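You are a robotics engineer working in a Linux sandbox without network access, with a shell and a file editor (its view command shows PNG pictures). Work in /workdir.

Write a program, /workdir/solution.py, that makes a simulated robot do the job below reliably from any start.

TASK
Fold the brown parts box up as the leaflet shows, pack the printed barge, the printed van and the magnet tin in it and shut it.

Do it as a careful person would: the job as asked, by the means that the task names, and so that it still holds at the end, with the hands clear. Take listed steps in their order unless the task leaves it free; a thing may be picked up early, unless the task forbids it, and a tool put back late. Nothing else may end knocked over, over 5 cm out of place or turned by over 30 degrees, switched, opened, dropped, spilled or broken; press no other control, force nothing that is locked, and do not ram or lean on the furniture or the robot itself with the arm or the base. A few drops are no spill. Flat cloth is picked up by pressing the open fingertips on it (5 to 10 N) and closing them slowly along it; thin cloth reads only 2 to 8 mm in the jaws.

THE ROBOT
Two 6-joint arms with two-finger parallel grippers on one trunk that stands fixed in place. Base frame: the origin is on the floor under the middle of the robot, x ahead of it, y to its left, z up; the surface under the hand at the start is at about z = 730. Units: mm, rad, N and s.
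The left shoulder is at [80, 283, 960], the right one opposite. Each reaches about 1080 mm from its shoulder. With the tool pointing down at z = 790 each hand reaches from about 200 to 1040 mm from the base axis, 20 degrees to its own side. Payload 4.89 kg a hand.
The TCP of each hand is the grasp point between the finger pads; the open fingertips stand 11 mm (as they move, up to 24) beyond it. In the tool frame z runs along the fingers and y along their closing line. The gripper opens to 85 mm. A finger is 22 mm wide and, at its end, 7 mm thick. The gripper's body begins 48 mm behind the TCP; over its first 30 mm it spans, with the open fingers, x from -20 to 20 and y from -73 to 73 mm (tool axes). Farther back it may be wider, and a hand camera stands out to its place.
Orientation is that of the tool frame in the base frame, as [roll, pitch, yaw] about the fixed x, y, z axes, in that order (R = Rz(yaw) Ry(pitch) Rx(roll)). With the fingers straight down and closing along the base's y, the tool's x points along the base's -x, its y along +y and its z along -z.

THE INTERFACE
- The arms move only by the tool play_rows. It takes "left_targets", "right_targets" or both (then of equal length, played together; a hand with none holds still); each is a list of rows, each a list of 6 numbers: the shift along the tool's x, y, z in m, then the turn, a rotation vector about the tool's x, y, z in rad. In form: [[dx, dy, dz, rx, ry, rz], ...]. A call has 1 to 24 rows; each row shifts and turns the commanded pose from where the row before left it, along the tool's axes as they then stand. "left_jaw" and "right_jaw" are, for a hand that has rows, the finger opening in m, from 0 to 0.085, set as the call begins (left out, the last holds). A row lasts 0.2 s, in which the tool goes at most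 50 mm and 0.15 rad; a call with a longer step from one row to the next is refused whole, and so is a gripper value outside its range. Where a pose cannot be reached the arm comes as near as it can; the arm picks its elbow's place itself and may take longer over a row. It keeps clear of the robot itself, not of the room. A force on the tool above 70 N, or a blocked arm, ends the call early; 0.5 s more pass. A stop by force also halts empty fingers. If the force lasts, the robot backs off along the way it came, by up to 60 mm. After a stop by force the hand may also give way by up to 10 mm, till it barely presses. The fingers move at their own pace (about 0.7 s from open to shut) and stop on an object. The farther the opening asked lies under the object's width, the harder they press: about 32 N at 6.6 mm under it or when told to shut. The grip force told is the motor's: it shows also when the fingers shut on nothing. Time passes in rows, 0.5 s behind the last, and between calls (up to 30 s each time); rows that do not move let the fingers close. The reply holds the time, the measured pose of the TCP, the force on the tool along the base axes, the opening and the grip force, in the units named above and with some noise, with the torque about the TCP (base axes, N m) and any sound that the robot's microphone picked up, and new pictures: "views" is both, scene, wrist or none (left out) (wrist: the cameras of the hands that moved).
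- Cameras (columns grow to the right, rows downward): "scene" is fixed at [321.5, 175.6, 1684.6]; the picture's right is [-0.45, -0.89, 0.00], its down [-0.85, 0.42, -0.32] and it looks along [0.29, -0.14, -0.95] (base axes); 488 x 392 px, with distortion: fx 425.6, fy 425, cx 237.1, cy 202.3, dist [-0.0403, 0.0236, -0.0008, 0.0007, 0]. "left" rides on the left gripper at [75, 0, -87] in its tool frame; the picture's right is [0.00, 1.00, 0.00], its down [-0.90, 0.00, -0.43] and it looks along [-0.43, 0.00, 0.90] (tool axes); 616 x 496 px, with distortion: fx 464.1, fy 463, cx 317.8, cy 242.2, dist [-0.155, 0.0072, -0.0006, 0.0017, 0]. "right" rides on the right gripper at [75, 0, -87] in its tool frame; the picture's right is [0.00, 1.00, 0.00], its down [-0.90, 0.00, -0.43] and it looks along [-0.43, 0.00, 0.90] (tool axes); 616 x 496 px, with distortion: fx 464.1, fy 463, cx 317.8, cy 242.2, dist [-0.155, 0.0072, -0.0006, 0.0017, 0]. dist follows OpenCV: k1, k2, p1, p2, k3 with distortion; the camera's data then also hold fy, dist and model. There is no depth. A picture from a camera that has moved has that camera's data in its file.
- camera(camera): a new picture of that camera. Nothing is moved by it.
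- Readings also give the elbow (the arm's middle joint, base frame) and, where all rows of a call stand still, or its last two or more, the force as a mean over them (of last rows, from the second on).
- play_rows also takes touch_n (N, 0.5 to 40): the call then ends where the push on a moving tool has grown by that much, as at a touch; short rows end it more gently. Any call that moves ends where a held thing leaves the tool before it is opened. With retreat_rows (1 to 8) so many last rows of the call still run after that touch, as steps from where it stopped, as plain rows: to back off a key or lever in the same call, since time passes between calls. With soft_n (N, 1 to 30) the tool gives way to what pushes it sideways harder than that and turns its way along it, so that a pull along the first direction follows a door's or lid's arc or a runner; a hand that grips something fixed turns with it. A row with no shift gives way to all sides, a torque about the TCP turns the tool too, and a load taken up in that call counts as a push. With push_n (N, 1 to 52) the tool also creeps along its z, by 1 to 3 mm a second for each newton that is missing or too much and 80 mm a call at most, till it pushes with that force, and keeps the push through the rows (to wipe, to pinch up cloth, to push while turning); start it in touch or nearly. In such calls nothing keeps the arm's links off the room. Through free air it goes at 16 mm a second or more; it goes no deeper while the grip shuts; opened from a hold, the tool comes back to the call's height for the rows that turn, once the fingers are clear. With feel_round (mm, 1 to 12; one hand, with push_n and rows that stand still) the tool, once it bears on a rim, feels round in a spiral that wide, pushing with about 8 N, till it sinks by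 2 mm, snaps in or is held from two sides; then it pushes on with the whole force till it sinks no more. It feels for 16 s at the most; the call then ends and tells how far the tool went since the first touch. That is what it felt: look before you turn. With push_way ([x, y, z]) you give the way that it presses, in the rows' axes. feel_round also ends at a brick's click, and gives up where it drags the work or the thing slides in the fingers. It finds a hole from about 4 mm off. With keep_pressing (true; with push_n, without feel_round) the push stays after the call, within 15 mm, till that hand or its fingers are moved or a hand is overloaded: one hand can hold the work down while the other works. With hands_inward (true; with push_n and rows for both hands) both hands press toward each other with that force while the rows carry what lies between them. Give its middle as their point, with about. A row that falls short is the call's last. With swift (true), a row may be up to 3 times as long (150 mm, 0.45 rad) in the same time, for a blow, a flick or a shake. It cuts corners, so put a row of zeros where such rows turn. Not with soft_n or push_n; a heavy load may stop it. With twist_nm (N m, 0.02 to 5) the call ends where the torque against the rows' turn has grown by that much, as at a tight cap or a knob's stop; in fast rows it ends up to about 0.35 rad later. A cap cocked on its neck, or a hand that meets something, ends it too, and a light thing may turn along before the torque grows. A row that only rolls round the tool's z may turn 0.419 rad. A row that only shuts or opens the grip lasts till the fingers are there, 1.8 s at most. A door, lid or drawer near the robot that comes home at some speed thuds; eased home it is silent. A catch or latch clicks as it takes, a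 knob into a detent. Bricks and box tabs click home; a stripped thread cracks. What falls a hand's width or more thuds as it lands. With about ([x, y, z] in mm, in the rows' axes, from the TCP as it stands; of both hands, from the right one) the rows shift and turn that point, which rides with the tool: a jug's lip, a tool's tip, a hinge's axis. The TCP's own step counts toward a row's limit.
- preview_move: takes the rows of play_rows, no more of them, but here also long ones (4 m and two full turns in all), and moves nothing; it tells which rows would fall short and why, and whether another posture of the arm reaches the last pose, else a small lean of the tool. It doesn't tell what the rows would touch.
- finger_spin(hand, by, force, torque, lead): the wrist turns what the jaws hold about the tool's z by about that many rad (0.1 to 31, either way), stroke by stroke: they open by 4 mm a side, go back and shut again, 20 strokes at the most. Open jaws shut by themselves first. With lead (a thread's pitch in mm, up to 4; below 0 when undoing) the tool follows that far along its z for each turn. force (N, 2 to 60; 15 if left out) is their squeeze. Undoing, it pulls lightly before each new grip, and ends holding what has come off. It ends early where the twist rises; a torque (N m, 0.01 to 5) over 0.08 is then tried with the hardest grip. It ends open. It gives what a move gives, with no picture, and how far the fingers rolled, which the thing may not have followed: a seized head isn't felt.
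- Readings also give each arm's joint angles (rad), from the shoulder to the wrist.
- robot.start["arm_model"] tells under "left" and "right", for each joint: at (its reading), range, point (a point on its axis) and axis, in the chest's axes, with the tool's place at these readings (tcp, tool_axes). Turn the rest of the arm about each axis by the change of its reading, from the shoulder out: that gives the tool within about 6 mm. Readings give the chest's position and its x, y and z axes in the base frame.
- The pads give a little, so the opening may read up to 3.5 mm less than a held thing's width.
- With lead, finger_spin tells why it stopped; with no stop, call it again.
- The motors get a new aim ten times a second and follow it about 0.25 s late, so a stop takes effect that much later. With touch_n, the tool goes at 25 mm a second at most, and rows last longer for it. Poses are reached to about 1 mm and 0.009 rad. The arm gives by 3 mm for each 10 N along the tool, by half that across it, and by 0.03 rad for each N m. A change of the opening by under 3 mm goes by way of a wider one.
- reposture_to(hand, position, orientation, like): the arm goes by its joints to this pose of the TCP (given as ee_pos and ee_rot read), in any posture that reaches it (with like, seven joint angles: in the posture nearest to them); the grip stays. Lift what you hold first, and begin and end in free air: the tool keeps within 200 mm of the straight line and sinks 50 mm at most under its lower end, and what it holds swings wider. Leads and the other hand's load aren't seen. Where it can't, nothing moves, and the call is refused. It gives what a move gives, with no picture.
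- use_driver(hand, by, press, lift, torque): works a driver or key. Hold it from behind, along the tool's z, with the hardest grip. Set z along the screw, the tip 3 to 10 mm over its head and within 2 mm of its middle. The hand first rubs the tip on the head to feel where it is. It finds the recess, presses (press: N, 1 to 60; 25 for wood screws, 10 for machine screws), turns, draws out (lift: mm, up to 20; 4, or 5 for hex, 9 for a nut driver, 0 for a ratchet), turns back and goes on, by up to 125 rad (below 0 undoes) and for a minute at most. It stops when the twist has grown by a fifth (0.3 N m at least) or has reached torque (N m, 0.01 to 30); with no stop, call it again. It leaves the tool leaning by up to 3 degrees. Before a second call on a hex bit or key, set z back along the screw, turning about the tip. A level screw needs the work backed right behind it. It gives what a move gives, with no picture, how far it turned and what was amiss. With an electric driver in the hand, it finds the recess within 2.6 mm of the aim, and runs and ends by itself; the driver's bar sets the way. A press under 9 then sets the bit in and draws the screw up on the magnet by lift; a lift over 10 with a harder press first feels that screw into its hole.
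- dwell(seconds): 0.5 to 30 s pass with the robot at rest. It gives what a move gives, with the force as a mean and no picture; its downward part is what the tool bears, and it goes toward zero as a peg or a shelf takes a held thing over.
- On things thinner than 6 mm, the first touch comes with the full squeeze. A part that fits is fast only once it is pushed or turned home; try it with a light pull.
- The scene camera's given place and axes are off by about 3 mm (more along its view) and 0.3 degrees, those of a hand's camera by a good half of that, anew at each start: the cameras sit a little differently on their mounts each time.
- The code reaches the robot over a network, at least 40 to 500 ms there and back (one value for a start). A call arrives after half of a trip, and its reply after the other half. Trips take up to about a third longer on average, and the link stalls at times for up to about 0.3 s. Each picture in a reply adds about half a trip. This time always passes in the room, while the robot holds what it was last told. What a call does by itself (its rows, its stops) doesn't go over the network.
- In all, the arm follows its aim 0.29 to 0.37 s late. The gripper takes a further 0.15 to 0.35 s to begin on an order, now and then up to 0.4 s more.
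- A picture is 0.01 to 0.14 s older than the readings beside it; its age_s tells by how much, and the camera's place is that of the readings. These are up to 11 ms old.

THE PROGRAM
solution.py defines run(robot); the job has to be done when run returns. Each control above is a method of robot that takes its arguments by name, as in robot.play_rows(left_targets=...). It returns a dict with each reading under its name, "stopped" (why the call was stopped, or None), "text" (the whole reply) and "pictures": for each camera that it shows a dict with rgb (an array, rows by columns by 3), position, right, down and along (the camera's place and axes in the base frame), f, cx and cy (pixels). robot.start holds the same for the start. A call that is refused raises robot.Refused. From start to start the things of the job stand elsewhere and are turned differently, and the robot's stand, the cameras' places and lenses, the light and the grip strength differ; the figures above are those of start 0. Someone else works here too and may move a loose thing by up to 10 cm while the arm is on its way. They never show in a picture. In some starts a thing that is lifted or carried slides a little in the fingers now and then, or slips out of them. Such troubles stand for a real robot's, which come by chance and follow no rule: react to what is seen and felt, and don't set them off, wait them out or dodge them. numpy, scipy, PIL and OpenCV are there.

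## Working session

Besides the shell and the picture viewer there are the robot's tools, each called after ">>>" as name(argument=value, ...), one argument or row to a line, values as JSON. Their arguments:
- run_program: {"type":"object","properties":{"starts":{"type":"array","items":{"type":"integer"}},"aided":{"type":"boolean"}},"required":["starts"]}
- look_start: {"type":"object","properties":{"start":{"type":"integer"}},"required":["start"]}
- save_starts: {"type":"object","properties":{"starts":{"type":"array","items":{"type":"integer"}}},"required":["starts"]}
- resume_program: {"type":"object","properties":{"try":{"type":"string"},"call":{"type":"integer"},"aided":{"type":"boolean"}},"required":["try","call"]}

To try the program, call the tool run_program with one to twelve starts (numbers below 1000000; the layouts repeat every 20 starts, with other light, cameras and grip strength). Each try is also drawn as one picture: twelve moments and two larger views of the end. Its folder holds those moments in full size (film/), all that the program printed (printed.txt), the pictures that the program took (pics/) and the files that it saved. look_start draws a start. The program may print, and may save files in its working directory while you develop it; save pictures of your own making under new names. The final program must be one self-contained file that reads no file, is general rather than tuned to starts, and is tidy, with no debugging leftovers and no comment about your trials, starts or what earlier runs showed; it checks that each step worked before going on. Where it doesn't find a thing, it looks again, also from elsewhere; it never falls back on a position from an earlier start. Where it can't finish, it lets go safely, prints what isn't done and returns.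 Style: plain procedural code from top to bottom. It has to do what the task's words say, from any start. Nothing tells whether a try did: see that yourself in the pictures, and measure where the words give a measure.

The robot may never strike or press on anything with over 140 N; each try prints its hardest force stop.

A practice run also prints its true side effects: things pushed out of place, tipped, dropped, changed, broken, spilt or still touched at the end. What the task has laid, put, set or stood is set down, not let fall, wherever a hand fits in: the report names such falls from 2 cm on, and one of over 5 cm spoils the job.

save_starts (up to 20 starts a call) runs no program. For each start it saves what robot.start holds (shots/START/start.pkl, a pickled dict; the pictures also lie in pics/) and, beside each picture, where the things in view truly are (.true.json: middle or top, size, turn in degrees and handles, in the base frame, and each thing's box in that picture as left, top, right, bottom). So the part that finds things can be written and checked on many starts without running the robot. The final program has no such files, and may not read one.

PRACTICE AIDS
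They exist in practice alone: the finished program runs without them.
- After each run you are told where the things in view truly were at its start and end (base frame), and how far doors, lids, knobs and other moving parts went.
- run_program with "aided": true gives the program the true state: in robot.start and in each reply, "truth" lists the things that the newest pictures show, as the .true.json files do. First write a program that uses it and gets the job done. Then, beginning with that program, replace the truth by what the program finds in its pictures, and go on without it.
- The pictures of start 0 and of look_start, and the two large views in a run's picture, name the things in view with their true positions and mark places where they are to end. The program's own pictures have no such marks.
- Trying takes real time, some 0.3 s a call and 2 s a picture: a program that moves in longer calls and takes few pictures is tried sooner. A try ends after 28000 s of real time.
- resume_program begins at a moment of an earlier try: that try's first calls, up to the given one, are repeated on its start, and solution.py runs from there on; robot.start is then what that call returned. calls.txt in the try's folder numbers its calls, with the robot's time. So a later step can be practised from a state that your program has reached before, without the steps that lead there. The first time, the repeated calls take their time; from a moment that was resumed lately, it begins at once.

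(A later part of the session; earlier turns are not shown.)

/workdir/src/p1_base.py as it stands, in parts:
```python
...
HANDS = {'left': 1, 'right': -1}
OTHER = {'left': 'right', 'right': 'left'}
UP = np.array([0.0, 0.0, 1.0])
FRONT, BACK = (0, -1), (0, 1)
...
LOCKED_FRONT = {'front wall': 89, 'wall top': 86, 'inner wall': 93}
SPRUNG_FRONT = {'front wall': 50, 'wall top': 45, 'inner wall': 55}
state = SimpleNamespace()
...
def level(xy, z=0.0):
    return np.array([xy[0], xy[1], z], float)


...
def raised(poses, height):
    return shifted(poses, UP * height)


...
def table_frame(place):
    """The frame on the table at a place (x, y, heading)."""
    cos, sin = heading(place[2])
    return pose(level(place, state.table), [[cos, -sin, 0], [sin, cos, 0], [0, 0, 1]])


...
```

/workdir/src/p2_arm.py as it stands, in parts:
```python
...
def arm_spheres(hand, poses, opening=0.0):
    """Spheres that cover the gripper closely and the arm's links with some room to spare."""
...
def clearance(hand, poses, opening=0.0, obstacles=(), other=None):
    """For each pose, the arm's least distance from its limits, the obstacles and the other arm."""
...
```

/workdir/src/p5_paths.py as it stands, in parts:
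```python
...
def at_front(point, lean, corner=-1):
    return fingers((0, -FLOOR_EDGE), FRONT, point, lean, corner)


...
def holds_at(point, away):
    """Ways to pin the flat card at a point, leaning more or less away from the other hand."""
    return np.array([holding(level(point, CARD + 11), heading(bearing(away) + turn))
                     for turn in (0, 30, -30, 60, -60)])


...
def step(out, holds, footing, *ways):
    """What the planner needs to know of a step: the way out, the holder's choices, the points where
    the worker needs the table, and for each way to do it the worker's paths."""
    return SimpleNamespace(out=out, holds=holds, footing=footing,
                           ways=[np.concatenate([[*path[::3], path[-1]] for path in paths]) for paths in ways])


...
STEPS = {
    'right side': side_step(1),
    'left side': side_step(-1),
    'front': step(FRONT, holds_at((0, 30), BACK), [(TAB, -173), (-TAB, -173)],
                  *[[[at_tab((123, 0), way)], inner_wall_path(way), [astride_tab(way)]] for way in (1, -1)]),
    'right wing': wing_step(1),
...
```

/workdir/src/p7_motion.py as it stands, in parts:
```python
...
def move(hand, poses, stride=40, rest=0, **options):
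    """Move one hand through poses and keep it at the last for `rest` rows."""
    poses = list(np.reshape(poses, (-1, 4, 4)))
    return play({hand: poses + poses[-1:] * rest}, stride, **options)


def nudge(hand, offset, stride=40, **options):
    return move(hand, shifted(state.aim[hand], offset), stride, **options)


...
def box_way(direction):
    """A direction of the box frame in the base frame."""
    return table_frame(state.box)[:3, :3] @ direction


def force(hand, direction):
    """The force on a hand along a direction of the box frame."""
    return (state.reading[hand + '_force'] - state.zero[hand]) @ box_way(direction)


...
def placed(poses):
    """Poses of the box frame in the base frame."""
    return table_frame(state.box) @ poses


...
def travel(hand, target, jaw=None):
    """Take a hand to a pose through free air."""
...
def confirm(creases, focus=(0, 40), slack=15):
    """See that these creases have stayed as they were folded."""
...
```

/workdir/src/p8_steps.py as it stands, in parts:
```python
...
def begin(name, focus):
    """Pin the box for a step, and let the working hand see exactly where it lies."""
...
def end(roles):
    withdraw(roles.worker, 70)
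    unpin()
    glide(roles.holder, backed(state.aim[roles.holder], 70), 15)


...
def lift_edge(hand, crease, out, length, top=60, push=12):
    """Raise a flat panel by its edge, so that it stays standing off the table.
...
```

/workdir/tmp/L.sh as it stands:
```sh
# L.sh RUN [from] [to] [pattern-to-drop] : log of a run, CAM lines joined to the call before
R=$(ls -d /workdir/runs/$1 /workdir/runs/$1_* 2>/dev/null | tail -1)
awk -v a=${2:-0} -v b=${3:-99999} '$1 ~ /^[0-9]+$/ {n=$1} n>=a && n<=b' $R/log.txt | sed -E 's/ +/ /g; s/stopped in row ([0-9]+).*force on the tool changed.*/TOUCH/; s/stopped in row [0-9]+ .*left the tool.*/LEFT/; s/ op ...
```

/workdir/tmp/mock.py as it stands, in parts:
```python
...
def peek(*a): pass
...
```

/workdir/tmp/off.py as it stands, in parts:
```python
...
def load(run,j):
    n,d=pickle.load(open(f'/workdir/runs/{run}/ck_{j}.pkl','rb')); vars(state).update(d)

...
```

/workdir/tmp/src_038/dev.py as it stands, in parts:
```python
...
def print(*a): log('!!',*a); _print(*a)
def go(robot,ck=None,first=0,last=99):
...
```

```bash
cd /workdir && export DROP='((l|r)be|(l|r)s)=[0-9-]+ ?'; sh tmp/L.sh 039_start38 104 215 | cut -c1-170
```

```text
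104 glide l [155.2 -76.4 255.7] F[0.2 0.2 0.1] 
105 glide l [ 1.6 -99.8 231.3] F[0.4 0.2 0.1] | lfe=87 rfe=89
 fit 0.91 [603.1 46.1 126.6] {} 0.2s
 SEE left True err [ 0.1 -0.9] -0.4
107 glide l [ 35.3 -177.5 89.3] F[0.3 0.7 0.5] 
108 glide l [ 36.1 -171.6 31.7] F[-0.5 -0. -1. ] 
109 touch_table l [ 35.7 -171.6 23.7] F[0.4 0.1 0.6] TOUCH
110 lift_edge<fold_front l [ 35.8 -171.7 23.7] F[-0.6 0.1 3.5] 
111 push_and_lift l [ 36.4 -171. 23.8] F[-1.9 -8.1 2.6] 
112 push_and_lift l [ 36.9 -141.4 71.6] F[ 2. -7.7 8.8] 
113 lift_edge<fold_front l [ 35.7 -143.7 73. ] F[ 0.9 -1.6 0.4] 
114 lift_edge<fold_front l [ 38.4 -176.9 73. ] F[-0.5 -0.5 0.3] 
115 glide l [ 37. -176.7 52.1] F[ 0.1 -1. -0.3] 
116 fold_front l [ 35.8 -79.3 101.8] F[ 0.6 -1.7 1.9] 
117 fold_front l [ 35.5 -45.1 88.5] F[2.2 0.2 3.3] | fw=78 iw=18 lfe=89 rfe=89 wt=61
119 fold_front l [ 35.2 -36.5 68.7] F[-0.2 1. 8.2] | fw=83 iw=17 lfe=89 rfe=89 wt=92
121 fold_front l [ 34.8 -27.6 31.2] F[1. 3.6 4. ] | fw=89 iw=60 lfe=90 rfe=90 wt=98
123 push_tab<fold_front l [ 34.1 -34.1 30.5] F[ 4.3 23.7 29.4] 
124 push_tab<fold_front l [ 34.6 -34.8 29.3] F[ 2.8 19.7 28.6] 
125 push_tab<fold_front l [ 34.8 -36.1 29.5] F[ 7.8 17. 28.2] 
126 push_tab<fold_front l [ 34. -35.6 26.6] F[ 1.9 15.1 20.4] 
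!! fold_front: the inner wall jams
127 glide<let_go l [ 34.6 -36.7 107.1] F[0.5 0.3 0.1] 
128 glide r [-10.2 38. 38.4] F[-0.1 -0.9 0.1] 
129 glide<let_go r [-49.5 60.9 117.6] F[0.8 0.1 0.3] 
130 glide l [417.6 -25.7 272.8] F[-0.3 -0.5 -0.5] 
131 glide l [524.8 -22.8 319.9] F[-0. 0.1 -0.2] 
132 glide r [-246.1 549.6 319.4] F[-0.8 -0.3 0.9] 
133 glide r [-246. 549.6 319.4] F[-1. -0.1 0.3] | 
 fit 0.77 [606.4 45. 124.5] {'fw': 50, 'wt': 45, 'iw': 55} 1.2s
 SEE scene True err [-1.6 -2. ] -0.5
135 glide l [-30. 27.4 269.6] F[-0.5 -0.9 -0.2] op85.1 | fw=51 iw=43 lfe=87 rfe=89 wt=56
 fit 0.88 [607.7 46.1 124.8] {'fw': 51, 'wt': 45, 'iw': 55} 1.4s
 SEE left True err [-0.3 -0.9] -0.2
 ITEMS ['van', 'barge', 'tin']
 ITEMS ['van', 'barge', 'tin'] van (array([ 2.7, -1.9]), 5) barge (array([-0.3, -3.9]), -1) tin (array([ 1.7, -2.9]), 2)
 PLACE [607.7 46.1 124.8] [0. 0. 0.] 0s
137 glide l [528.4 -0.8 321.4] F[0.2 0.8 0.1] op85.1 
138 glide r [-33.7 47. 89.9] F[ 0. -0.5 -0.7] 
139 glide r [-33.6 47.2 89.8] F[-0.3 -0.6 -0.3] 
140 pin r [-9.7 39. 36.2] F[0.3 0.4 0.3] 
141 pin r [-9.8 39.2 28.4] F[ 3.1 6. 23.5] 
142 glide l [152.5 -70.7 255.9] F[0.1 0.1 0.1] 
143 glide l [ -0.9 -101.5 229.5] F[-0.2 0.4 -0.1] | fw=51 iw=43 lfe=87 rfe=89 wt=56
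 fit 0.92 [606.6 44.7 125.3] {'fw': 48, 'wt': 45, 'iw': 55} 1.9s
 SEE left True err [-2.4 -3.3] 0.3
145 glide l [ 34.5 -134.5 64.9] F[ 1. 1.1 -0.8] 
146 fold_front l [ 37.7 -78.2 73.9] F[-0.6 -1.3 1.4] 
147 fold_front l [ 37.7 -58.8 76. ] F[-0.8 -0.8 2.1] | fw=86 iw=43 lfe=89 rfe=90 wt=58
149 fold_front l [ 37.6 -37.3 69.4] F[-0.1 -1.5 2.8] | fw=70 iw=49 lfe=88 rfe=90 wt=69
151 fold_front l [ 37.7 -29.7 32.6] F[-0.6 1.3 0.3] | fw=88 iw=75 lfe=90 rfe=90 wt=82
153 push_tab<fold_front l [ 36.3 -37.5 27.9] F[ 1.1 14.8 14.2] | fw=88 iw=84 lfe=90 rfe=90 wt=82
155 glide r [-8.8 37.2 37.5] F[-0.3 -1.1 0.9] 
156 glide r [-8.7 38.1 99.1] F[0. 0. 0.7] 
157 glide r [-99.2 -56.2 137.2] F[-0.6 -0.4 0.2] 
158 pin<fold_front r [-69. -55.8 86.1] F[-0.3 0.1 -0.7] 
159 pin<fold_front r [-69.1 -55.3 68.4] F[-0.2 -0.3 0.4] 
160 wait<fold_front l [ 36.1 -42. 27. ] F[-1.5 1.5 10.7] r [-69.6 -55.7 66.5] F[ 1. 9.9 30.5] op0.0 | fw=88 iw=84 lfe=90 rfe=90 wt=82
162 fold_front l [ 37.3 -30.3 36.8] F[-0.4 0.5 0.1] 
163 glide l [ 36.7 -30.2 112.3] F[0.7 0.1 1.8] 
164 glide l [ 37.5 -58.1 101.1] F[ 0.9 0. -0.4] op31.9 
165 pinch_tab<fold_front l [ 35.1 -58.1 70.9] F[ 0.9 -0.1 3.4] op31.9 TOUCH
!! fold_front: the jaws do not go over the front wall
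166 glide<let_go l [ 35.5 -57.8 160.7] F[-0.1 -0.5 -0.8] op31.9 
167 glide r [-68.9 -55.6 75. ] F[-0.5 -0. 0.6] 
168 glide<let_go r [-127.9 -55.6 143.9] F[-0.9 0.3 0.7] 
169 glide l [524. -6.9 321.4] F[ 0.3 -0.2 0.5] op31.9 
170 glide r [-241.5 489.7 306.2] F[0.5 0.7 0.6] 
171 glide r [-250.7 544.9 323. ] F[ 0.2 -0.2 0.3] | 
 fit 0.75 [617.6 48.9 124.3] {'fw': 43, 'wt': 86, 'iw': 93} 1.1s
 SEE scene True err [-1.4 -2.1] 0.3
173 glide l [-25.5 22.5 268.9] F[-0.2 0. 0.8] op85.1 | fw=52 iw=48 lfe=88 rfe=89 wt=56
 fit 0.81 [617.6 49.3 124.9] {'fw': 54, 'wt': 36, 'iw': 93} 2.8s
 SEE left True err [-1.4 -1.7] 0.9
 ITEMS ['van', 'barge', 'tin']
 ITEMS ['van', 'barge', 'tin'] van (array([ 2.6, -2.7]), 5) barge (array([-0.4, -2.7]), -1) tin (array([ 1.6, -3.7]), 2)
 PLACE [617.6 49.3 124.9] [0. 0. 0.] 0s
175 glide l [527.8 8.1 321.1] F[-0.2 -1.1 -0.3] op85.1 
176 glide r [-21.7 64.5 89.3] F[ 0.2 -0.4 -0.6] 
177 pin r [-4.2 38.6 38.8] F[ 0.1 -0.3 -0.3] 
178 pin r [-4.5 38.7 28.5] F[ 1.3 3.2 16.6] 
179 glide l [157. -66.4 256.7] F[-0.3 -1. 0.4] 
180 glide l [ 1.6 -98.9 233.1] F[0.1 0. 0.7] | fw=51 iw=48 lfe=88 rfe=89 wt=56
 fit 0.88 [619.1 50.8 124.9] {'fw': 53, 'wt': 36, 'iw': 93} 1.5s
 SEE left True err [ 0.1 -0.2] 0.9
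182 glide l [ 35.2 -137.1 64.1] F[0.3 0.8 0. ] 
183 fold_front l [ 37.3 -77.6 70.1] F[ 0.1 -1.4 -0.3] 
184 fold_front l [ 37.6 -60.1 74.3] F[ 1.3 -2.4 4.1] | fw=91 iw=47 lfe=90 rfe=90 wt=66
186 fold_front l [ 38. -35.6 69. ] F[ 1.8 0.5 11.4] | fw=68 iw=58 lfe=89 rfe=90 wt=62
188 fold_front l [ 36.2 -30.6 65.4] F[2.1 4. 9.2] stopped in row 10 (left hand): the force on the tool passed its limit at 77 N (the readings are from after the
!! fold_front: stopped in row 10 (left hand): the force on the tool passed its limit at 77 N (the readings are from after the stop); the commanded pose is now the measure
189 glide<let_go l [ 36.5 -28.8 152. ] F[-0.9 0.3 0.4] 
190 glide r [-6.1 39.2 47.6] F[-0.1 -0.3 0.2] 
191 glide<let_go r [-29.5 79.3 127.6] F[ 0.1 -0.3 0.1] 
192 glide l [425.9 -0.9 285.2] F[ 0.4 -0.1 0.1] 
193 glide l [528.1 9.6 320.8] F[-0.1 -0.4 0.1] 
194 glide r [-258.1 554.5 318.5] F[0.6 0.4 0.1] | 
 fit 0.73 [620.8 50.6 124.6] {'fw': 51, 'wt': 45, 'iw': 55} 1.0s
 SEE scene True err [-0.2 -0.4] 0.6
196 glide l [-27.1 26.3 271.9] F[-0.4 0.8 -0.2] op85.4 | fw=52 iw=50 lfe=88 rfe=90 wt=56
 fit 0.85 [622.9 52.3 124.8] {'fw': 56, 'wt': 45, 'iw': 55} 1.6s
 SEE left True err [1.9 1.3] 0.8
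 ITEMS ['van', 'barge', 'tin']
 ITEMS ['van', 'barge', 'tin'] van (array([ 1.9, -1.7]), 5) barge (array([ 0.9, -1.7]), -1) tin (array([ 2.9, -2.7]), 2)
198 glide l [528.7 11. 319.7] F[0.2 0.1 0. ] op85.4 
199 glide r [-18. 63.8 90. ] F[ 0.3 -0.7 0.1] 
200 pin r [-7.5 39.5 36.5] F[0.3 0.2 0. ] 
201 pin r [-7.1 39.8 28.4] F[ 1.2 4.4 21.3] 
202 glide l [153.1 -66.5 257.4] F[ 0.2 -1.5 0.1] 
203 glide l [ -3.3 -96.3 228.7] F[ 0.3 0.4 -0.1] | fw=52 iw=50 lfe=88 rfe=90 wt=56
 fit 0.84 [624.9 52.6 125.2] {'fw': 56, 'wt': 45, 'iw': 55} 1.5s
 SEE left True err [3.9 0.6] 1.2
205 glide l [ 42.5 -137. 69.7] F[-1. -0. 0.2] 
206 fold_front l [ 32.6 -81.6 63.2] F[-0.3 -2.3 -1.3] 
207 fold_front l [ 32.6 -61.5 73.3] F[ 0.2 -2.3 3.7] | fw=91 iw=50 lfe=90 rfe=90 wt=66
209 fold_front l [ 31.6 -38.3 70. ] F[ 1.2 -1.4 14.2] | fw=70 iw=56 lfe=89 rfe=90 wt=64
211 fold_front l [ 30.4 -32.3 66.9] F[ 3.6 5.1 11.3] stopped in row 10 (left hand): the force on the tool passed its limit at 80 N (the readings are from after the
!! fold_front: stopped in row 10 (left hand): the force on the tool passed its limit at 80 N (the readings are from after the stop); the commanded pose is now the measure
212 glide<let_go l [ 30.2 -29.7 153.1] F[ 0.9 -1. 0.2] 
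213 glide r [-8. 41.3 48. ] F[-0.3 0.5 0.7] 
214 glide<let_go r [-28.6 80.8 126. ] F[ 0.6 -1.2 -0.5] 
Traceback (most recent call last):
 File "solution.py", line 1774, in go
 persevere(*job[1:]); checkpoint('j%d'%i)
 ~~~~~~~~~^^^^^^^^^^
 File "solution.py", line 1668, in persevere
 return action(*arguments)
 File "solution.py", line 1488, in fold_front
 move(hand, path[-4:], 4); peek(hand)
 ~~~~^^^^^^^^^^^^^^^^^^^^
 File "solution.py", line 840, in move
 return play({hand: poses + poses[-1:] * rest}, stride, **options)
 File "solution.py", line 831, in play
 raise Trouble(stopped)
<run_path>.Trouble: stopped in row 10 (left hand): the force on the tool passed its limit at 80 N (the readings are from after the stop); the commanded pose is now the me
```

```bash
cd /workdir && export DROP='((l|r)be|(l|r)fe)=[0-9-]+ ?'; for r in 25 26 30 32 33 4 21 31 37 28; do echo "=== $r"; a=$(grep "CHECKPOINT j2" runs/039_start$r/log.txt | awk '{print $5}'); sh tmp/L.sh 039_start$r $a $((a+52)) | grep -E "fold_front|SEE|CHECK" | grep -v -E "lift_edge|^[0-9]+ pin<" | sed -n '1,2p;4,19p' | sed -E 's/<fold_front//; s/fold_front //' | cut -c1-135 | awk '/CHECKPOINT j3|!!/{print; exit} {print}' | grep -v "CHECKPOINT j2"; done
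```

```text
=== 25
 SEE left True err [-1.1 0.4] -0.2
117 r [ 36.1 -79.9 101.1] F[-0. -1.8 2.8] 
118 r [ 36.7 -45.1 89.1] F[-0.6 -0.9 3.6] | fw=75 iw=58 ls=89 rs=91 wt=28
120 r [ 36.3 -35.9 67.5] F[0.5 0.1 6.5] | fw=80 iw=95 ls=89 rs=91 wt=33
122 r [ 36.2 -29.3 31. ] F[ 0.5 2.6 -0.2] | fw=90 iw=131 ls=90 rs=91 wt=29
124 push_tab r [ 35.8 -38.4 26.7] F[ 1.1 4.4 16.6] | fw=91 iw=127 ls=90 rs=91 wt=43
131 wait l [-68.1 -54.8 74. ] F[ 0.1 -0.9 30.2] r [ 35.7 -38.2 26.7] F[ 0.3 0.7 18.4] op0.1 | fw=90 iw=101 ls=90 rs=91 wt=71
133 r [ 36. -28.9 32.6] F[ 0.2 0.2 -0.2] 
136 pinch_tab r [ 34.8 -58.8 31.7] F[-0. -0.1 0.2] op31.9 
137 pinch_tab r [ 35.1 -58.2 31.1] F[0.8 3. 0.3] op16.9 
138 pinch_tab r [ 34.9 -58.3 30.9] F[ 0.2 2.2 -0.8] op9.7 heard: click, click
139 pinch_tab r [ 34.9 -58.6 31.2] F[-0.2 0.2 0.3] op23.8 
 SEE left True err [0.7 0.7] -0.2
== CHECKPOINT j3 call 147
=== 26
 SEE right True err [0.6 1.7] -0.5
120 r [ 35.5 -78.9 100.5] F[-1.6 -1.8 2. ] 
121 r [ 35.1 -44.5 89.5] F[-0.6 0.3 1.8] | fw=78 iw=68 ls=91 rs=89 wt=16
123 r [ 35.2 -36.1 66.9] F[0.1 1. 4.2] | fw=81 iw=112 ls=91 rs=89 wt=16
125 r [ 34.7 -27.9 29.8] F[-0.2 4.8 2.2] | fw=91 iw=137 ls=91 rs=90 wt=18
127 push_tab r [ 34.2 -37.8 26.5] F[-6. 2.6 20.7] | fw=91 iw=134 ls=91 rs=90 wt=27
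134 wait l [-66.7 -53.8 70.4] F[-3.3 7.1 29.5] r [ 35.2 -38.5 26.6] F[-3.7 1.8 19.1] op0.0 | fw=91 iw=133 ls=91 rs=91 wt=28
136 r [ 35.1 -29.9 32.5] F[ 0.1 0.1 -0.6] 
139 pinch_tab r [ 35.4 -58. 30.8] F[ 0.3 0.6 -1.1] op32.1 
140 pinch_tab r [ 35.6 -59.6 31.5] F[ 0.1 -7.5 1.6] op17.2 
141 pinch_tab r [ 35.9 -60.5 31.4] F[ -1. -10.6 3.1] op9.8 
142 pinch_tab r [ 35.9 -60.8 31.5] F[1.1 0.4 0.4] op14.6 
143 pinch_tab r [ 35.7 -60.7 31.6] F[ 1. 1. -0.3] op13.5 
144 pinch_tab r [ 36.1 -60.9 31.9] F[-0.1 -2.3 -0.2] op15.0 
145 pinch_tab r [ 36. -61.8 31.5] F[ 0.9 -4.6 1.7] op9.7 
146 pinch_tab r [ 35.7 -62.1 31.9] F[-0.1 0.1 0.1] op15.2 heard: click, click
147 pinch_tab r [ 36.2 -61.4 31.2] F[-0.7 -0.2 0.1] op24.5 
=== 30
 SEE left True err [0.4 0.4] 0.1
116 r [-35. -79.4 100.1] F[-0.3 -2. 3.1] 
117 r [-35.2 -44.2 89.1] F[ 1.3 -0.1 4. ] | fw=84 iw=63 ls=92 rs=90 wt=15
119 r [-35.8 -35.4 67.3] F[0.1 0.6 6.2] | fw=87 iw=111 ls=92 rs=90 wt=16
121 r [-36.6 -27.8 28.9] F[-0.1 3.1 1.6] | fw=91 iw=139 ls=92 rs=90 wt=13
123 push_tab r [-36. -38. 26.5] F[-3.7 6.2 19.5] | fw=91 iw=135 ls=92 rs=91 wt=26
130 wait l [ 67.1 -54.9 70.6] F[-4.4 6. 29.5] r [-35.4 -38.8 26.6] F[ 0.1 2.2 20. ] op0.0 | fw=91 iw=134 ls=92 rs=91 wt=26
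132 r [-36.9 -29.2 32.2] F[ 0.5 -0.6 -0.2] 
135 pinch_tab r [-35. -57.8 32.5] F[ 0.2 0.6 -0.1] op31.7 
136 pinch_tab r [-34.6 -59.6 31.8] F[-1.1 -4.8 0.6] op16.3 
137 pinch_tab r [-34.4 -61. 31.8] F[ 1.2 -9.4 -0.4] op10.0 
138 pinch_tab r [-34.8 -61.3 32.3] F[-2.8 2. 1.2] op17.2 
139 pinch_tab r [-34.2 -63. 32.1] F[-1.5 -4.3 1.3] op10.0 heard: click, click
140 pinch_tab r [-34.1 -62.6 32.1] F[-0.2 -0.2 0.1] op24.1 
 SEE left True err [0.8 0.4] 0.9
== CHECKPOINT j3 call 147
=== 32
 SEE right True err [-1. -2.3] -0.5
117 r [ 34.5 -79.7 99.9] F[ 0.6 -1.3 0.8] 
118 r [ 35.6 -44.7 88.2] F[-0.3 -1.1 2.8] | fw=69 iw=69 ls=92 rs=88 wt=24
120 r [ 36. -35.2 68.6] F[0.9 0.5 8.9] | fw=79 iw=103 ls=92 rs=89 wt=24
122 r [ 35.4 -26.6 30.3] F[-0.6 4.7 1.9] | fw=91 iw=134 ls=92 rs=90 wt=26
124 push_tab r [ 36.2 -37.7 26.5] F[ 0.9 1.6 21.4] | fw=91 iw=127 ls=92 rs=91 wt=44
131 wait l [-68.9 -54.2 74.1] F[-4.5 1.2 29.1] r [ 36.2 -37.7 26.5] F[ 1.3 2. 21.2] op0.2 | fw=89 iw=102 ls=92 rs=91 wt=71
133 r [ 35.9 -29.6 32.4] F[ 0.4 0.3 -0.9] 
136 pinch_tab r [ 36. -59.4 31.1] F[-0.7 -0.7 -0.2] op32.0 
137 pinch_tab r [ 35.7 -59.1 30.6] F[ 0.7 -1. -0.1] op16.9 
138 pinch_tab r [ 36.1 -59.1 30.5] F[ 1.3 2.6 -0.6] op9.5 
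139 pinch_tab r [ 35.8 -59.3 30.9] F[ 0.2 -0.5 -0.9] op15.2 
140 pinch_tab r [ 35.9 -59.9 30.9] F[-1.1 -0.5 0.7] op10.4 heard: click, click
141 pinch_tab r [ 36. -59.1 31.4] F[0.6 0.3 0.8] op23.3 
 SEE right True err [ 0. -2.6] 0.0
== CHECKPOINT j3 call 148
=== 33
 SEE left True err [-0.1 0. ] 0.2
120 r [ 35.7 -78.2 100.9] F[-1.1 -1.7 2.3] 
121 r [ 35.7 -44.1 88.5] F[-1.7 -0.6 3.7] | fw=79 iw=61 ls=91 rs=91 wt=22
123 r [ 35.9 -35.3 66.7] F[-0.8 -0.4 4.7] | fw=80 iw=106 ls=91 rs=91 wt=24
125 r [ 36.5 -27. 30.1] F[-1.3 4.6 0.5] | fw=91 iw=136 ls=91 rs=91 wt=21
127 push_tab r [ 34.9 -36.7 26.6] F[ 0.4 5.1 19.9] | bw=1 fw=91 iw=131 ls=92 rs=91 wt=34
135 wait l [-67.6 -54.6 72.6] F[ 0.3 1.8 29.2] r [ 34.9 -37.1 26.5] F[ 1.3 3.8 21.4] op0.0 | fw=89 iw=93 ls=92 rs=91 wt=76
137 r [ 36.1 -28.5 33. ] F[-0.6 0.2 -0.7] 
140 pinch_tab r [ 36.5 -58.3 32.1] F[-0.4 1. -0.3] op32.1 
141 pinch_tab r [ 35.6 -58.5 32.1] F[-1.7 -2.8 2.5] op17.5 
142 pinch_tab r [ 35.6 -59. 31.7] F[-0.8 -3.7 -0.2] op8.9 
143 pinch_tab r [ 36.6 -58.4 31.9] F[-0.3 -0.4 0.4] op15.0 heard: click, click
144 pinch_tab r [ 35.5 -57.9 31.8] F[0.2 0.1 0.2] op24.5 
 SEE left True err [ 0.3 -1.6] -0.3
== CHECKPOINT j3 call 152
=== 4
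 SEE right True err [-1.5 2.1] 0.3
128 r [ 35.7 -78.6 101.4] F[ 0.8 -1.8 3.7] 
129 r [ 35.5 -44.1 89.4] F[-0.1 -0.4 3. ] | fw=79 iw=60 ls=90 rs=89 wt=22
131 r [ 35.7 -35.9 67.3] F[ 0.3 -0.4 6.2] | fw=80 iw=105 ls=90 rs=89 wt=24
133 r [ 35.5 -27.3 30.4] F[0.2 3.2 1.7] | fw=91 iw=135 ls=90 rs=90 wt=22
135 push_tab r [ 35.2 -37. 26.8] F[-7.4 4.1 20.3] | fw=91 iw=133 ls=90 rs=90 wt=30
142 wait l [-66.1 -52.1 67.4] F[-3.4 10.2 27.8] r [ 36.2 -37.5 26.6] F[-4.7 1.7 19.9] op0.0 | fw=89 iw=88 ls=91 rs=91 wt=79
144 r [ 36.7 -28.6 33.1] F[ 0.8 -0.1 -0.3] 
147 pinch_tab r [ 36. -57.7 32.3] F[0.3 0.1 0.3] op31.9 
148 pinch_tab r [ 36.7 -58.4 33.2] F[ 2.3 -0.9 2. ] op18.4 
149 pinch_tab r [ 36.9 -60.2 33.4] F[ 3.2 -6.1 3.2] op14.6 
150 pinch_tab r [ 36.8 -60.5 33.9] F[-0.1 -0.5 -0.5] op14.5 
151 pinch_tab r [ 36.7 -60.5 33.7] F[ 1.2 -1.3 0.7] op13.9 
152 pinch_tab r [ 36.5 -60.7 32.8] F[-1. -1.1 -0.1] op13.9 
153 pinch_tab r [ 36.9 -61.5 33. ] F[-1.2 -4.2 1. ] op9.6 
154 pinch_tab r [ 37.3 -61.5 32.9] F[ 0.3 0.1 -0.5] op14.5 heard: click, click
155 pinch_tab r [ 37. -61.6 33.2] F[ 0. -0.2 0.2] op24.7 
=== 21
 SEE right True err [-1.2 2.4] 0.3
113 r [ 35.3 -80.5 100.8] F[ 1.5 -2.6 2.6] 
114 r [ 35.1 -45. 89.5] F[1.2 0.5 3.8] | fw=74 iw=68 ls=90 rs=90 wt=19
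116 r [ 35.7 -36.4 67.5] F[ 1.1 -0.6 6.6] | fw=79 iw=109 ls=90 rs=90 wt=19
118 r [ 35.4 -27.6 31.9] F[0.1 5.7 2. ] | fw=91 iw=136 ls=91 rs=90 wt=21
120 push_tab r [ 35.7 -39. 26.6] F[-0.7 4. 16.4] | fw=91 iw=128 ls=91 rs=91 wt=41
127 wait l [-68.1 -53.9 73. ] F[-3.4 2.8 29.2] r [ 35.9 -39.3 26.6] F[-0.2 2.5 17.6] op0.1 | fw=89 iw=100 ls=91 rs=91 wt=73
129 r [ 35.5 -30.8 33.9] F[ 0.1 -0.1 0.1] 
!! fold_front: INJECTED ('pinch_tab', 1, None)
=== 31
 SEE left True err [1.9 1.1] -0.3
122 r [ 37. -78.4 100.1] F[ 0.8 -1.9 3. ] 
123 r [ 36.7 -45.6 88.2] F[-0.1 -2.8 3.3] | fw=91 iw=44 ls=91 rs=90 wt=22
125 r [ 36.9 -35.2 67.9] F[-1. 0.9 8.4] | fw=90 iw=38 ls=91 rs=90 wt=84
127 r [ 37.5 -27.3 32.9] F[-0.4 6.3 6.1] | fw=89 iw=60 ls=91 rs=90 wt=98
129 push_tab r [ 37.6 -33.2 29.8] F[-1.6 17.5 22.9] 
130 push_tab r [ 37.9 -33.5 28.5] F[ 0.1 18.6 20.4] 
131 push_tab r [ 37.8 -33.9 26.7] F[ 1.3 14.6 17.1] 
132 push_tab r [ 38.1 -34.1 26.7] F[ 1.1 14.3 18.3] 
!! fold_front: the inner wall jams
=== 37
 SEE left True err [ 0.3 -1.6] -0.1
136 r [ 36. -79.4 101.7] F[-0.3 -2.2 3.3] 
137 r [ 36.3 -44.9 89.4] F[ 0.9 -2.6 4. ] | fw=91 iw=38 ls=92 rs=91 wt=24
139 r [ 35.9 -35.5 70.3] F[-0. -0.4 8.8] | fw=91 iw=30 ls=92 rs=91 wt=84
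141 r [ 36.1 -25.4 36.2] F[-0.5 8. 12.3] | fw=90 iw=57 ls=92 rs=91 wt=98
143 push_tab r [ 36.3 -32.4 30.1] F[-2.5 19.1 23.5] 
144 push_tab r [ 36.7 -33.2 30.3] F[-2. 17.6 22.8] 
145 push_tab r [ 36.5 -33.6 30. ] F[-1.2 17.2 22.6] 
146 push_tab r [ 36.7 -33.5 29.9] F[-0.7 16.6 21.9] 
!! fold_front: the inner wall jams
=== 28
 SEE right True err [ 1. -0.9] 0.5
121 r [ 35.6 -80.7 101.2] F[ 1. -1.8 1.9] 
122 r [ 36.4 -46.4 87.3] F[ 0. -4.5 2.9] | fw=91 iw=28 ls=90 rs=88 wt=34
124 r [ 36. -35.4 68.3] F[0.9 0.1 9.3] | fw=90 iw=22 ls=90 rs=90 wt=95
126 r [ 35.8 -25.5 35.5] F[ 1.8 10.3 11.4] | fw=90 iw=58 ls=90 rs=90 wt=98
128 push_tab r [ 36.2 -32.7 29.8] F[-0.2 17.9 22.6] 
129 push_tab r [ 35.9 -33.6 27.6] F[ 0.3 18.7 18.1] 
130 push_tab r [ 36.8 -34.1 27.9] F[-0.8 18. 17.6] 
131 push_tab r [ 37.1 -35.1 26.7] F[ 0.9 12.4 15.5] | fw=88 iw=76 ls=90 rs=90 wt=87
138 wait l [-67.1 -52. 66.1] F[-4.2 5.7 29.3] r [ 36.9 -37.2 26.4] F[-0.5 3.5 18.8] op0.1 | fw=88 iw=75 ls=90 rs=90 wt=87
140 r [ 35.3 -28.6 32.7] F[-0.2 0.1 0.3] 
143 pinch_tab r [ 35.9 -58.2 66.9] F[-0.8 -1.2 0. ] op31.9 TOUCH
!! fold_front: the jaws do not go over the front wall
```

```bash
cd /workdir && cat dev/r.sh tmp/build.sh tmp/sub.py tmp/inj.py; cat src/p2_arm.py; ls runs/039_start38 | head -20; ls dev
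```

```text
# r.sh RUN JOB [last] : build a resume script that goes on after job JOB of RUN
R=$(ls -d /workdir/runs/$1 /workdir/runs/$1_* 2>/dev/null | tail -1)
echo "TRIES=${T:-2}
def run(robot): go(robot,'$R/ck_j$2.pkl',$(($2+1)),${3:-99})" > /workdir/dev/res.py
sh /workdir/tmp/build.sh dev/res.py; grep "CHECKPOINT j$2 " $R/log.txt
cd /workdir; cat src/p[0-9]*.py src/dev.py $1 > solution.py; python3 -m py_compile solution.py && python3 -m pyflakes solution.py 2>/dev/null | head
def sub(f,a,b,n=1):
    f='/workdir/src/'+f if '/' not in f else f
    import glob; f=glob.glob(f+'*')[0]
    s=open(f).read(); assert s.count(a)>=1,(f,a); assert n==0 or s.count(a)==n,(f,a,s.count(a)); open(f,'w').write(s.replace(a,b))
def swap(f,name,text):
    """replace top-level def"""
    import glob,re; f=glob.glob('/workdir/src/'+f+'*')[0]; s=open(f).read()
    i=s.index('def '+name+'('); m=re.search(r'\n\n\n(?=\S)',s[i:]); j=i+m.start() if m else len(s.rstrip('\n'))
    open(f,'w').write(s[:i]+text.strip('\n')+s[j:])
import json,sys
I=eval(sys.argv[1]); out=[]
for k,L in I.items():
    t=json.load(open(f'/workdir/shots/{k}/pics/000_scene.true.json')); t=t['things'] if isinstance(t,dict) else t
    out.append(([x['centre'][:2] for x in t if x['name']=='brown parts box'][0],L))
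open('/workdir/dev/all.py','w').write(open('/workdir/dev/all_t.py').read().replace('__INJ__',repr(out))); print(out)
# ----------------------------------------------------------------------------------- arm model

FINGER_SPHERES = slice(5, 13)


def arm_joints(hand, poses):
    """The arm's joint points for each tool pose, and how many mm it is from the end of its reach."""
    side = HANDS[hand]
    base = np.array([60.0, 420.0 * side, 960.0])
    along = poses[:, :3, 2]
    wrist = poses[:, :3, 3] - 242 * along
    offset = wrist - base
    radius = np.hypot(offset[:, 0], offset[:, 1])
    pan = np.arctan2(offset[:, 1], offset[:, 0]) + side * np.arcsin(np.minimum(134 / radius, 1))
    ahead = np.column_stack([np.cos(pan), np.sin(pan), 0 * pan])
    inward = side * np.cross(ahead, UP)
    link = side * unit(np.cross(inward, along))
    bend = wrist - 100 * link
    forward, upward = ((bend - base) * ahead).sum(1), bend[:, 2] - base[2]
    span = np.hypot(forward, upward)
    rise = np.arctan2(upward, forward) + np.arccos(
        np.clip((425 ** 2 + span ** 2 - 392 ** 2) / (850 * span), -1, 1))
    elbow = base + 425 * (ahead * np.cos(rise)[:, None] + UP * np.sin(rise)[:, None])
    spin = np.degrees(np.arctan2((link * poses[:, :3, 1]).sum(1), -(link * poses[:, :3, 0]).sum(1)))
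    spare = np.min([800 - span, span - 140, radius - 190, 4 * (172 - abs(spin))], axis=0)
    return SimpleNamespace(base=base, inward=inward, elbow=elbow, bend=bend, wrist=wrist, link=link,
                           spin=spin, spare=spare)


def arm_spheres(hand, poses, opening=0.0):
    """Spheres that cover the gripper closely and the arm's links with some room to spare."""
    finger = opening / 2
    gripper = [(0, 0, -60, 34), (0, 0, -100, 40), (0, 0, -140, 42), (78, 0, -94, 28), (-38, 0, -99, 24)]
    for side in (1, -1):
        gripper += [(0, side * (finger + 3), tip_depth(opening) - 11, 12), (0, side * (finger + 5), -8, 14),
                    (0, side * (14 + 0.9 * finger), -28, 19), (0, side * (42 + finger / 5), -58, 22)]
    gripper = np.array(gripper, float)
    centres = [np.einsum('nij,kj->nki', poses[:, :3, :3], gripper[:, :3]) + poses[:, None, :3, 3]]
    radii = [gripper[:, 3]]
    arm = arm_joints(hand, poses)
    along, inward = poses[:, :3, 2], arm.inward
    for start, end, count, radius in (
        (arm.wrist + 55 * along, arm.wrist - 20 * along, 3, 52),
        (arm.wrist - 50 * arm.link, arm.bend - 10 * arm.link, 2, 52),
        (arm.bend - 45 * inward, arm.bend - 145 * inward, 3, 52),
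        (arm.bend - 127 * inward, arm.elbow + 7 * inward, 8, 52),
        (arm.elbow + 20 * inward, arm.elbow + 150 * inward, 3, 70),
        (arm.elbow + 138 * inward, arm.base + 138 * inward, 6, 68),
    ):
        centres.append(np.linspace(start, end, count, axis=1))
        radii.append(np.full(count, radius))
    return np.concatenate(centres, 1), np.concatenate(radii), arm.spare


def clearance(hand, poses, opening=0.0, obstacles=(), other=None):
    """For each pose, the arm's least distance from its limits, the obstacles and the other arm."""
    centres, radii, least = arm_spheres(hand, np.reshape(poses, (-1, 4, 4)), opening)
    beyond_bar = np.maximum(centres[..., [0, 2]] - [160, 800], 0)
    least = np.minimum(least, (np.linalg.norm(beyond_bar, axis=-1) - radii).min(1))
    for tree in obstacles:
        least = np.minimum(least, (tree.query(centres, distance_upper_bound=130)[0] - radii).min(1) - 4)
    if other is not None:
        gaps = np.linalg.norm(centres[:, :, None] - other[0][0], axis=-1) - radii[:, None] - other[1]
        least = np.minimum(least, gaps.min((1, 2)))
    return least


def measured(hand):
    turn = Rotation.from_euler('xyz', state.reading[hand + '_ee_rot'])
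    return pose(state.reading[hand + '_ee_pos'], turn.as_matrix())


def spheres_now(hand):
    return arm_spheres(hand, measured(hand)[None], np.clip(state.reading[hand + '_opening'], 0, 85))


calls.txt
ck_j0.pkl
ck_j1.pkl
ck_j2.pkl
film
film.png
log.txt
pics
printed.txt
solution.py
all.py
all_t.py
e1.py
e10.py
e2.py
e3.py
e4.py
e5.py
e6.py
e7.py
e8.py
e9.py
f1.py
f2.py
f3.py
f4.py
f5.py
lib0.py
r.sh
res.py
x1.py
```

```bash
cd /workdir && cat tmp/off.py | head -60; cat dev/all_t.py; cat > tmp/t1.py <<'E'
exec(open('/workdir/tmp/off.py').read())
for r in (38,30,28,31,37,25,26,4,21,33,32):
    load('039_start%d'%r,'j2')
    fr=table_frame(state.box); out=[]
    for y in (30,40):
      for lean in (-3,-8):
        best=-99
        for w in HANDS:
            for h in holds_at((0,y),BACK):
                P=np.array([at_front((-5,3),lean,1),at_front((-24,10),0,1),at_front((-24,46),0,1)])
                c=min(clearance(w,fr@P,0,[state.scenery],arm_spheres(OTHER[w],(fr@h)[None])).min(),clearance(OTHER[w],fr@h,0,[state.scenery])[0])
                best=max(best,c)
        out.append(round(best))
    print(r,state.box,out)
E
python3 tmp/t1.py
```

```text
import sys,glob,pickle,json,time,numpy as np,cv2
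np.set_printoptions(suppress=True,precision=1,linewidth=200)
exec(''.join(open(f).read() for f in sorted(glob.glob('/workdir/src/p[0-9]*.py'))))
def start(k):
    s=pickle.load(open(f'/workdir/shots/{k}/start.pkl','rb'))
    state.reading=s; state.table=730.; state.box=None; state.folds={}
    pic=dict(s['pictures']['scene'])
    pic['arms']=[(c,r+4) for h in HANDS for C,R,_ in [spheres_now(h)] for c,r in zip(C[0],R)]
    t=json.load(open(f'/workdir/shots/{k}/pics/000_scene.true.json')); t=t['things'] if isinstance(t,dict) else t
    return pic,{x['name']:x for x in t}
def show(view):
    g=view.light-(view.tint[...,0]-view.tint[...,1])/3
    im=np.clip(np.exp(np.dstack([g-view.tint[...,1],g,g+view.tint[...,0]]))-4,0,255).astype(np.uint8)
    im[~view.seen]//=3
    return im
def mont(ims,cols,f='/workdir/tmp/a.png'):
    while len(ims)%cols: ims.append(ims[0]*0)
    cv2.imwrite(f,np.vstack([np.hstack(ims[i:i+cols]) for i in range(0,len(ims),cols)]))
def setup(k):
    pic,T=start(k); pic['name']='scene'
    b=max([fit_box(pic,p,{}) for p in search_box(pic,(550,0),550)],key=lambda x:x.agreement)
    tr=T['brown parts box']; off=np.array(tr['centre'][:2])-b.place[:2]
    pic['position']=np.array(pic['position'])+level(off); state.box=b.place+level(off); state.colours={'scene':b.colour}
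    for n in ('bare','covered','leaflets','mat'): setattr(state,n,np.zeros((640,640),bool))
    add_to_map(pic); finish_map()
    return pic,T
NAMES={'van':'printed van','tin':'magnet tin','barge':'printed barge'}

from PIL import Image
def loadpic(run,name,jaw=0):
    j=json.load(open(f'/workdir/runs/{run}/pics/{name}.json')); j['rgb']=np.array(Image.open(f'/workdir/runs/{run}/pics/{name}.png').convert('RGB'))
    j['name']=cam=name.split('_')[1]; j['position']=np.array(j['position'],float); j['arms']=[]
    if cam!='scene':
        M=np.array([[0,1,0],[-0.9,0,-0.43],[-0.43,0,0.9]]); A=np.array([j['right'],j['down'],j['along']])
        U,_,V=np.linalg.svd(A.T@M); Rm=U@V
        P=pose(j['position']-Rm@(75,0,-87),Rm); C,R,_=arm_spheres(cam,P[None],jaw); j['arms']=[(c,r+4) for c,r in zip(C[0],R)]
    return j
def load(run,j):
    n,d=pickle.load(open(f'/workdir/runs/{run}/ck_{j}.pkl','rb')); vars(state).update(d)

import re
AB={'rs':'right side','ls':'left side','rfe':'right front ear','rbe':'right back ear','lfe':'left front ear','lbe':'left back ear','fw':'front wall','wt':'wall top','iw':'inner wall','bw':'back wall','l':'lid','lf':'flap','rlw':'right wing','llw':'left wing'}
def shots(run):
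    """every picture of a run in which the box was fitted, with truth"""
    L=open(f'/workdir/runs/{run}/log.txt').read().split('\n')
    pics=[p.split('/')[-1][:-4] for p in sorted(glob.glob(f'/workdir/runs/{run}/pics/*.png')) if '/000_' not in p]
    out=[];k=-1;T={};job=0;fits=[];jaw={}
    for l in L:
        m=re.match(r'\d+ \d+s \S+ (l|r) .*op([\d.]+)',l)
        if m: jaw[m.group(1)]=float(m.group(2))
        if 'CHECKPOINT' in l: job+=1
        if ' CAM ' in l:
            k+=1; fits=[]; who=l.split()[3] if len(l.split())>3 else ''; call=int(l.split()[0])
            T.update({AB[w.split('=')[0]]:float(w.split('=')[1]) for w in l.split() if '=' in w})
        if l.startswith('   fit'):
            fits.append((float(l.split()[1]),np.array(l[l.find('[')+1:l.find(']')].split(),float)))
        if l.startswith('   SEE') and 'True' in l and 'err' in l and job>0:
            e=np.r_[np.array(l[l.find('[')+1:l.find(']')].split(),float),float(l.split()[-1])]
            p=max(fits,key=lambda f:f[0])[1]
            cam=pics[k].split('_')[1]
TRIES=4
_C={}
def _inject(name,nth,caller=None):
    f=globals()[name]
    def g(*a,**k):
        import sys
        fr=sys._getframe(1)
        while fr.f_code.co_name=='g': fr=fr.f_back
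        if caller in(None,fr.f_code.co_name):
            key=(name,nth,caller); _C[key]=_C.get(key,0)+1
            if _C[key]==nth: raise Trouble('INJECTED '+str(key))
        return f(*a,**k)
    globals()[name]=g
INJ=__INJ__
def run(robot):
    t=robot.start.get('truth'); t=t.get('things',t) if isinstance(t,dict) else t
    c=[x['centre'] for x in t or [] if x['name']=='brown parts box']
    for xy,L in INJ:
        if c and np.hypot(c[0][0]-xy[0],c[0][1]-xy[1])<3:
            for i in L: _inject(*i)
    go(robot)
38 [603.1  45.3 126.6] [0, 0, 10, 10]
30 [597.4 105.4  13.1] [0, 0, 10, 10]
28 [623.  -19.9 327.5] [0, 0, 10, 10]
31 [621.9  57.1 290.7] [0, 0, 10, 8]
37 [583.3   7.4 336.9] [0, 0, 10, 10]
25 [594.9  64.4 279.8] [0, -1, 10, 8]
26 [621.6 -84.3 339.5] [0, 0, 10, 10]
4 [ 628.5 -104.9  324.3] [0, 0, 10, 10]
21 [560.8  -6.6 314.3] [0, 0, 10, 10]
33 [419.9  24.  281.2] [0, 0, 10, 8]
32 [ 599.  -119.3  302.5] [0, 0, 10, 10]
```

```bash
cd /workdir && cp -r src tmp/src_039 && cat > dev/g1.py <<'E'
TRIES=1
def inner_wall_path(way, creased=False):
    start = (((98, 11), 10), ((90, 11), 10), ((84, 22), 10), ((75, 36), 10), ((58, 54), 10), ((38, 69), 10),
             ((17, 76), 8), ((-7, 73), 4), ((-27, 62), 0), ((-40, 53), 0))
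    path = [at_front(point, lean) for point, lean in start]
    path += [at_front(point, 0, 1) for point in ((-23, 46), (-24, 40), (-25, 34), (-26, 27), (-26, 18), (-26, 11))]
    return np.array(path)
STEPS['front']=step(FRONT, holds_at((0, 40), BACK), [(0, -170)], [[at_front((120, 0), 0, 1)], inner_wall_path(0), [at_front((-5,3),-7,1)]])
def wall_top_hold(*a): return None,99
_pin=pin
def fold_front():
    global pin
    pin=lambda h,p:_pin(h,p,45)
    roles = begin('front', (0, -100))
    hand = roles.worker
    lift_edge(hand, (0, -111), FRONT, 45, top=70, push=12); peek(hand)
    path = placed(inner_wall_path(0))
    travel(hand, raised(path[0], 20))
    state.folds.update(SPRUNG_FRONT)
    state.clicks = 0
    move(hand, path[:-9], 7); peek(hand)
    move(hand, path[-9:-6], 7); peek(hand)
    move(hand, path[-6:-4], 4); peek(hand)
    move(hand, path[-4:], 4, rest=2); peek(hand)
    o=-20
    for i in range(10):
        move(hand, placed(at_front((o, 11), -7, 1)), 3, rest=3); peek(hand)
        f=force(hand, level(BACK))
        if f>33 or state.clicks>=2: break
        o+=min(6,(40-f)/4)
    for u in (6,1,-4,-8):
        if state.clicks>=2: break
        move(hand, placed(at_front((o, u), -7, 1)), 2, rest=3); peek(hand)
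        if force(hand,UP)>42: break
    for oo in (o-3,o-6,o-9):
        if state.clicks>=2: break
        move(hand, placed(at_front((oo, u), -7, 1)), 2, rest=3); peek(hand)
    state.folds.update(LOCKED_FRONT)
    nudge(hand,box_way((0,22,8)),3,rest=2); peek(hand)
    end(roles)
    confirm(['front wall'], (0, 10), slack=7)
def run(robot): go(robot,None,0,3)
E
sh tmp/build.sh dev/g1.py
```

```text
(no output)
```

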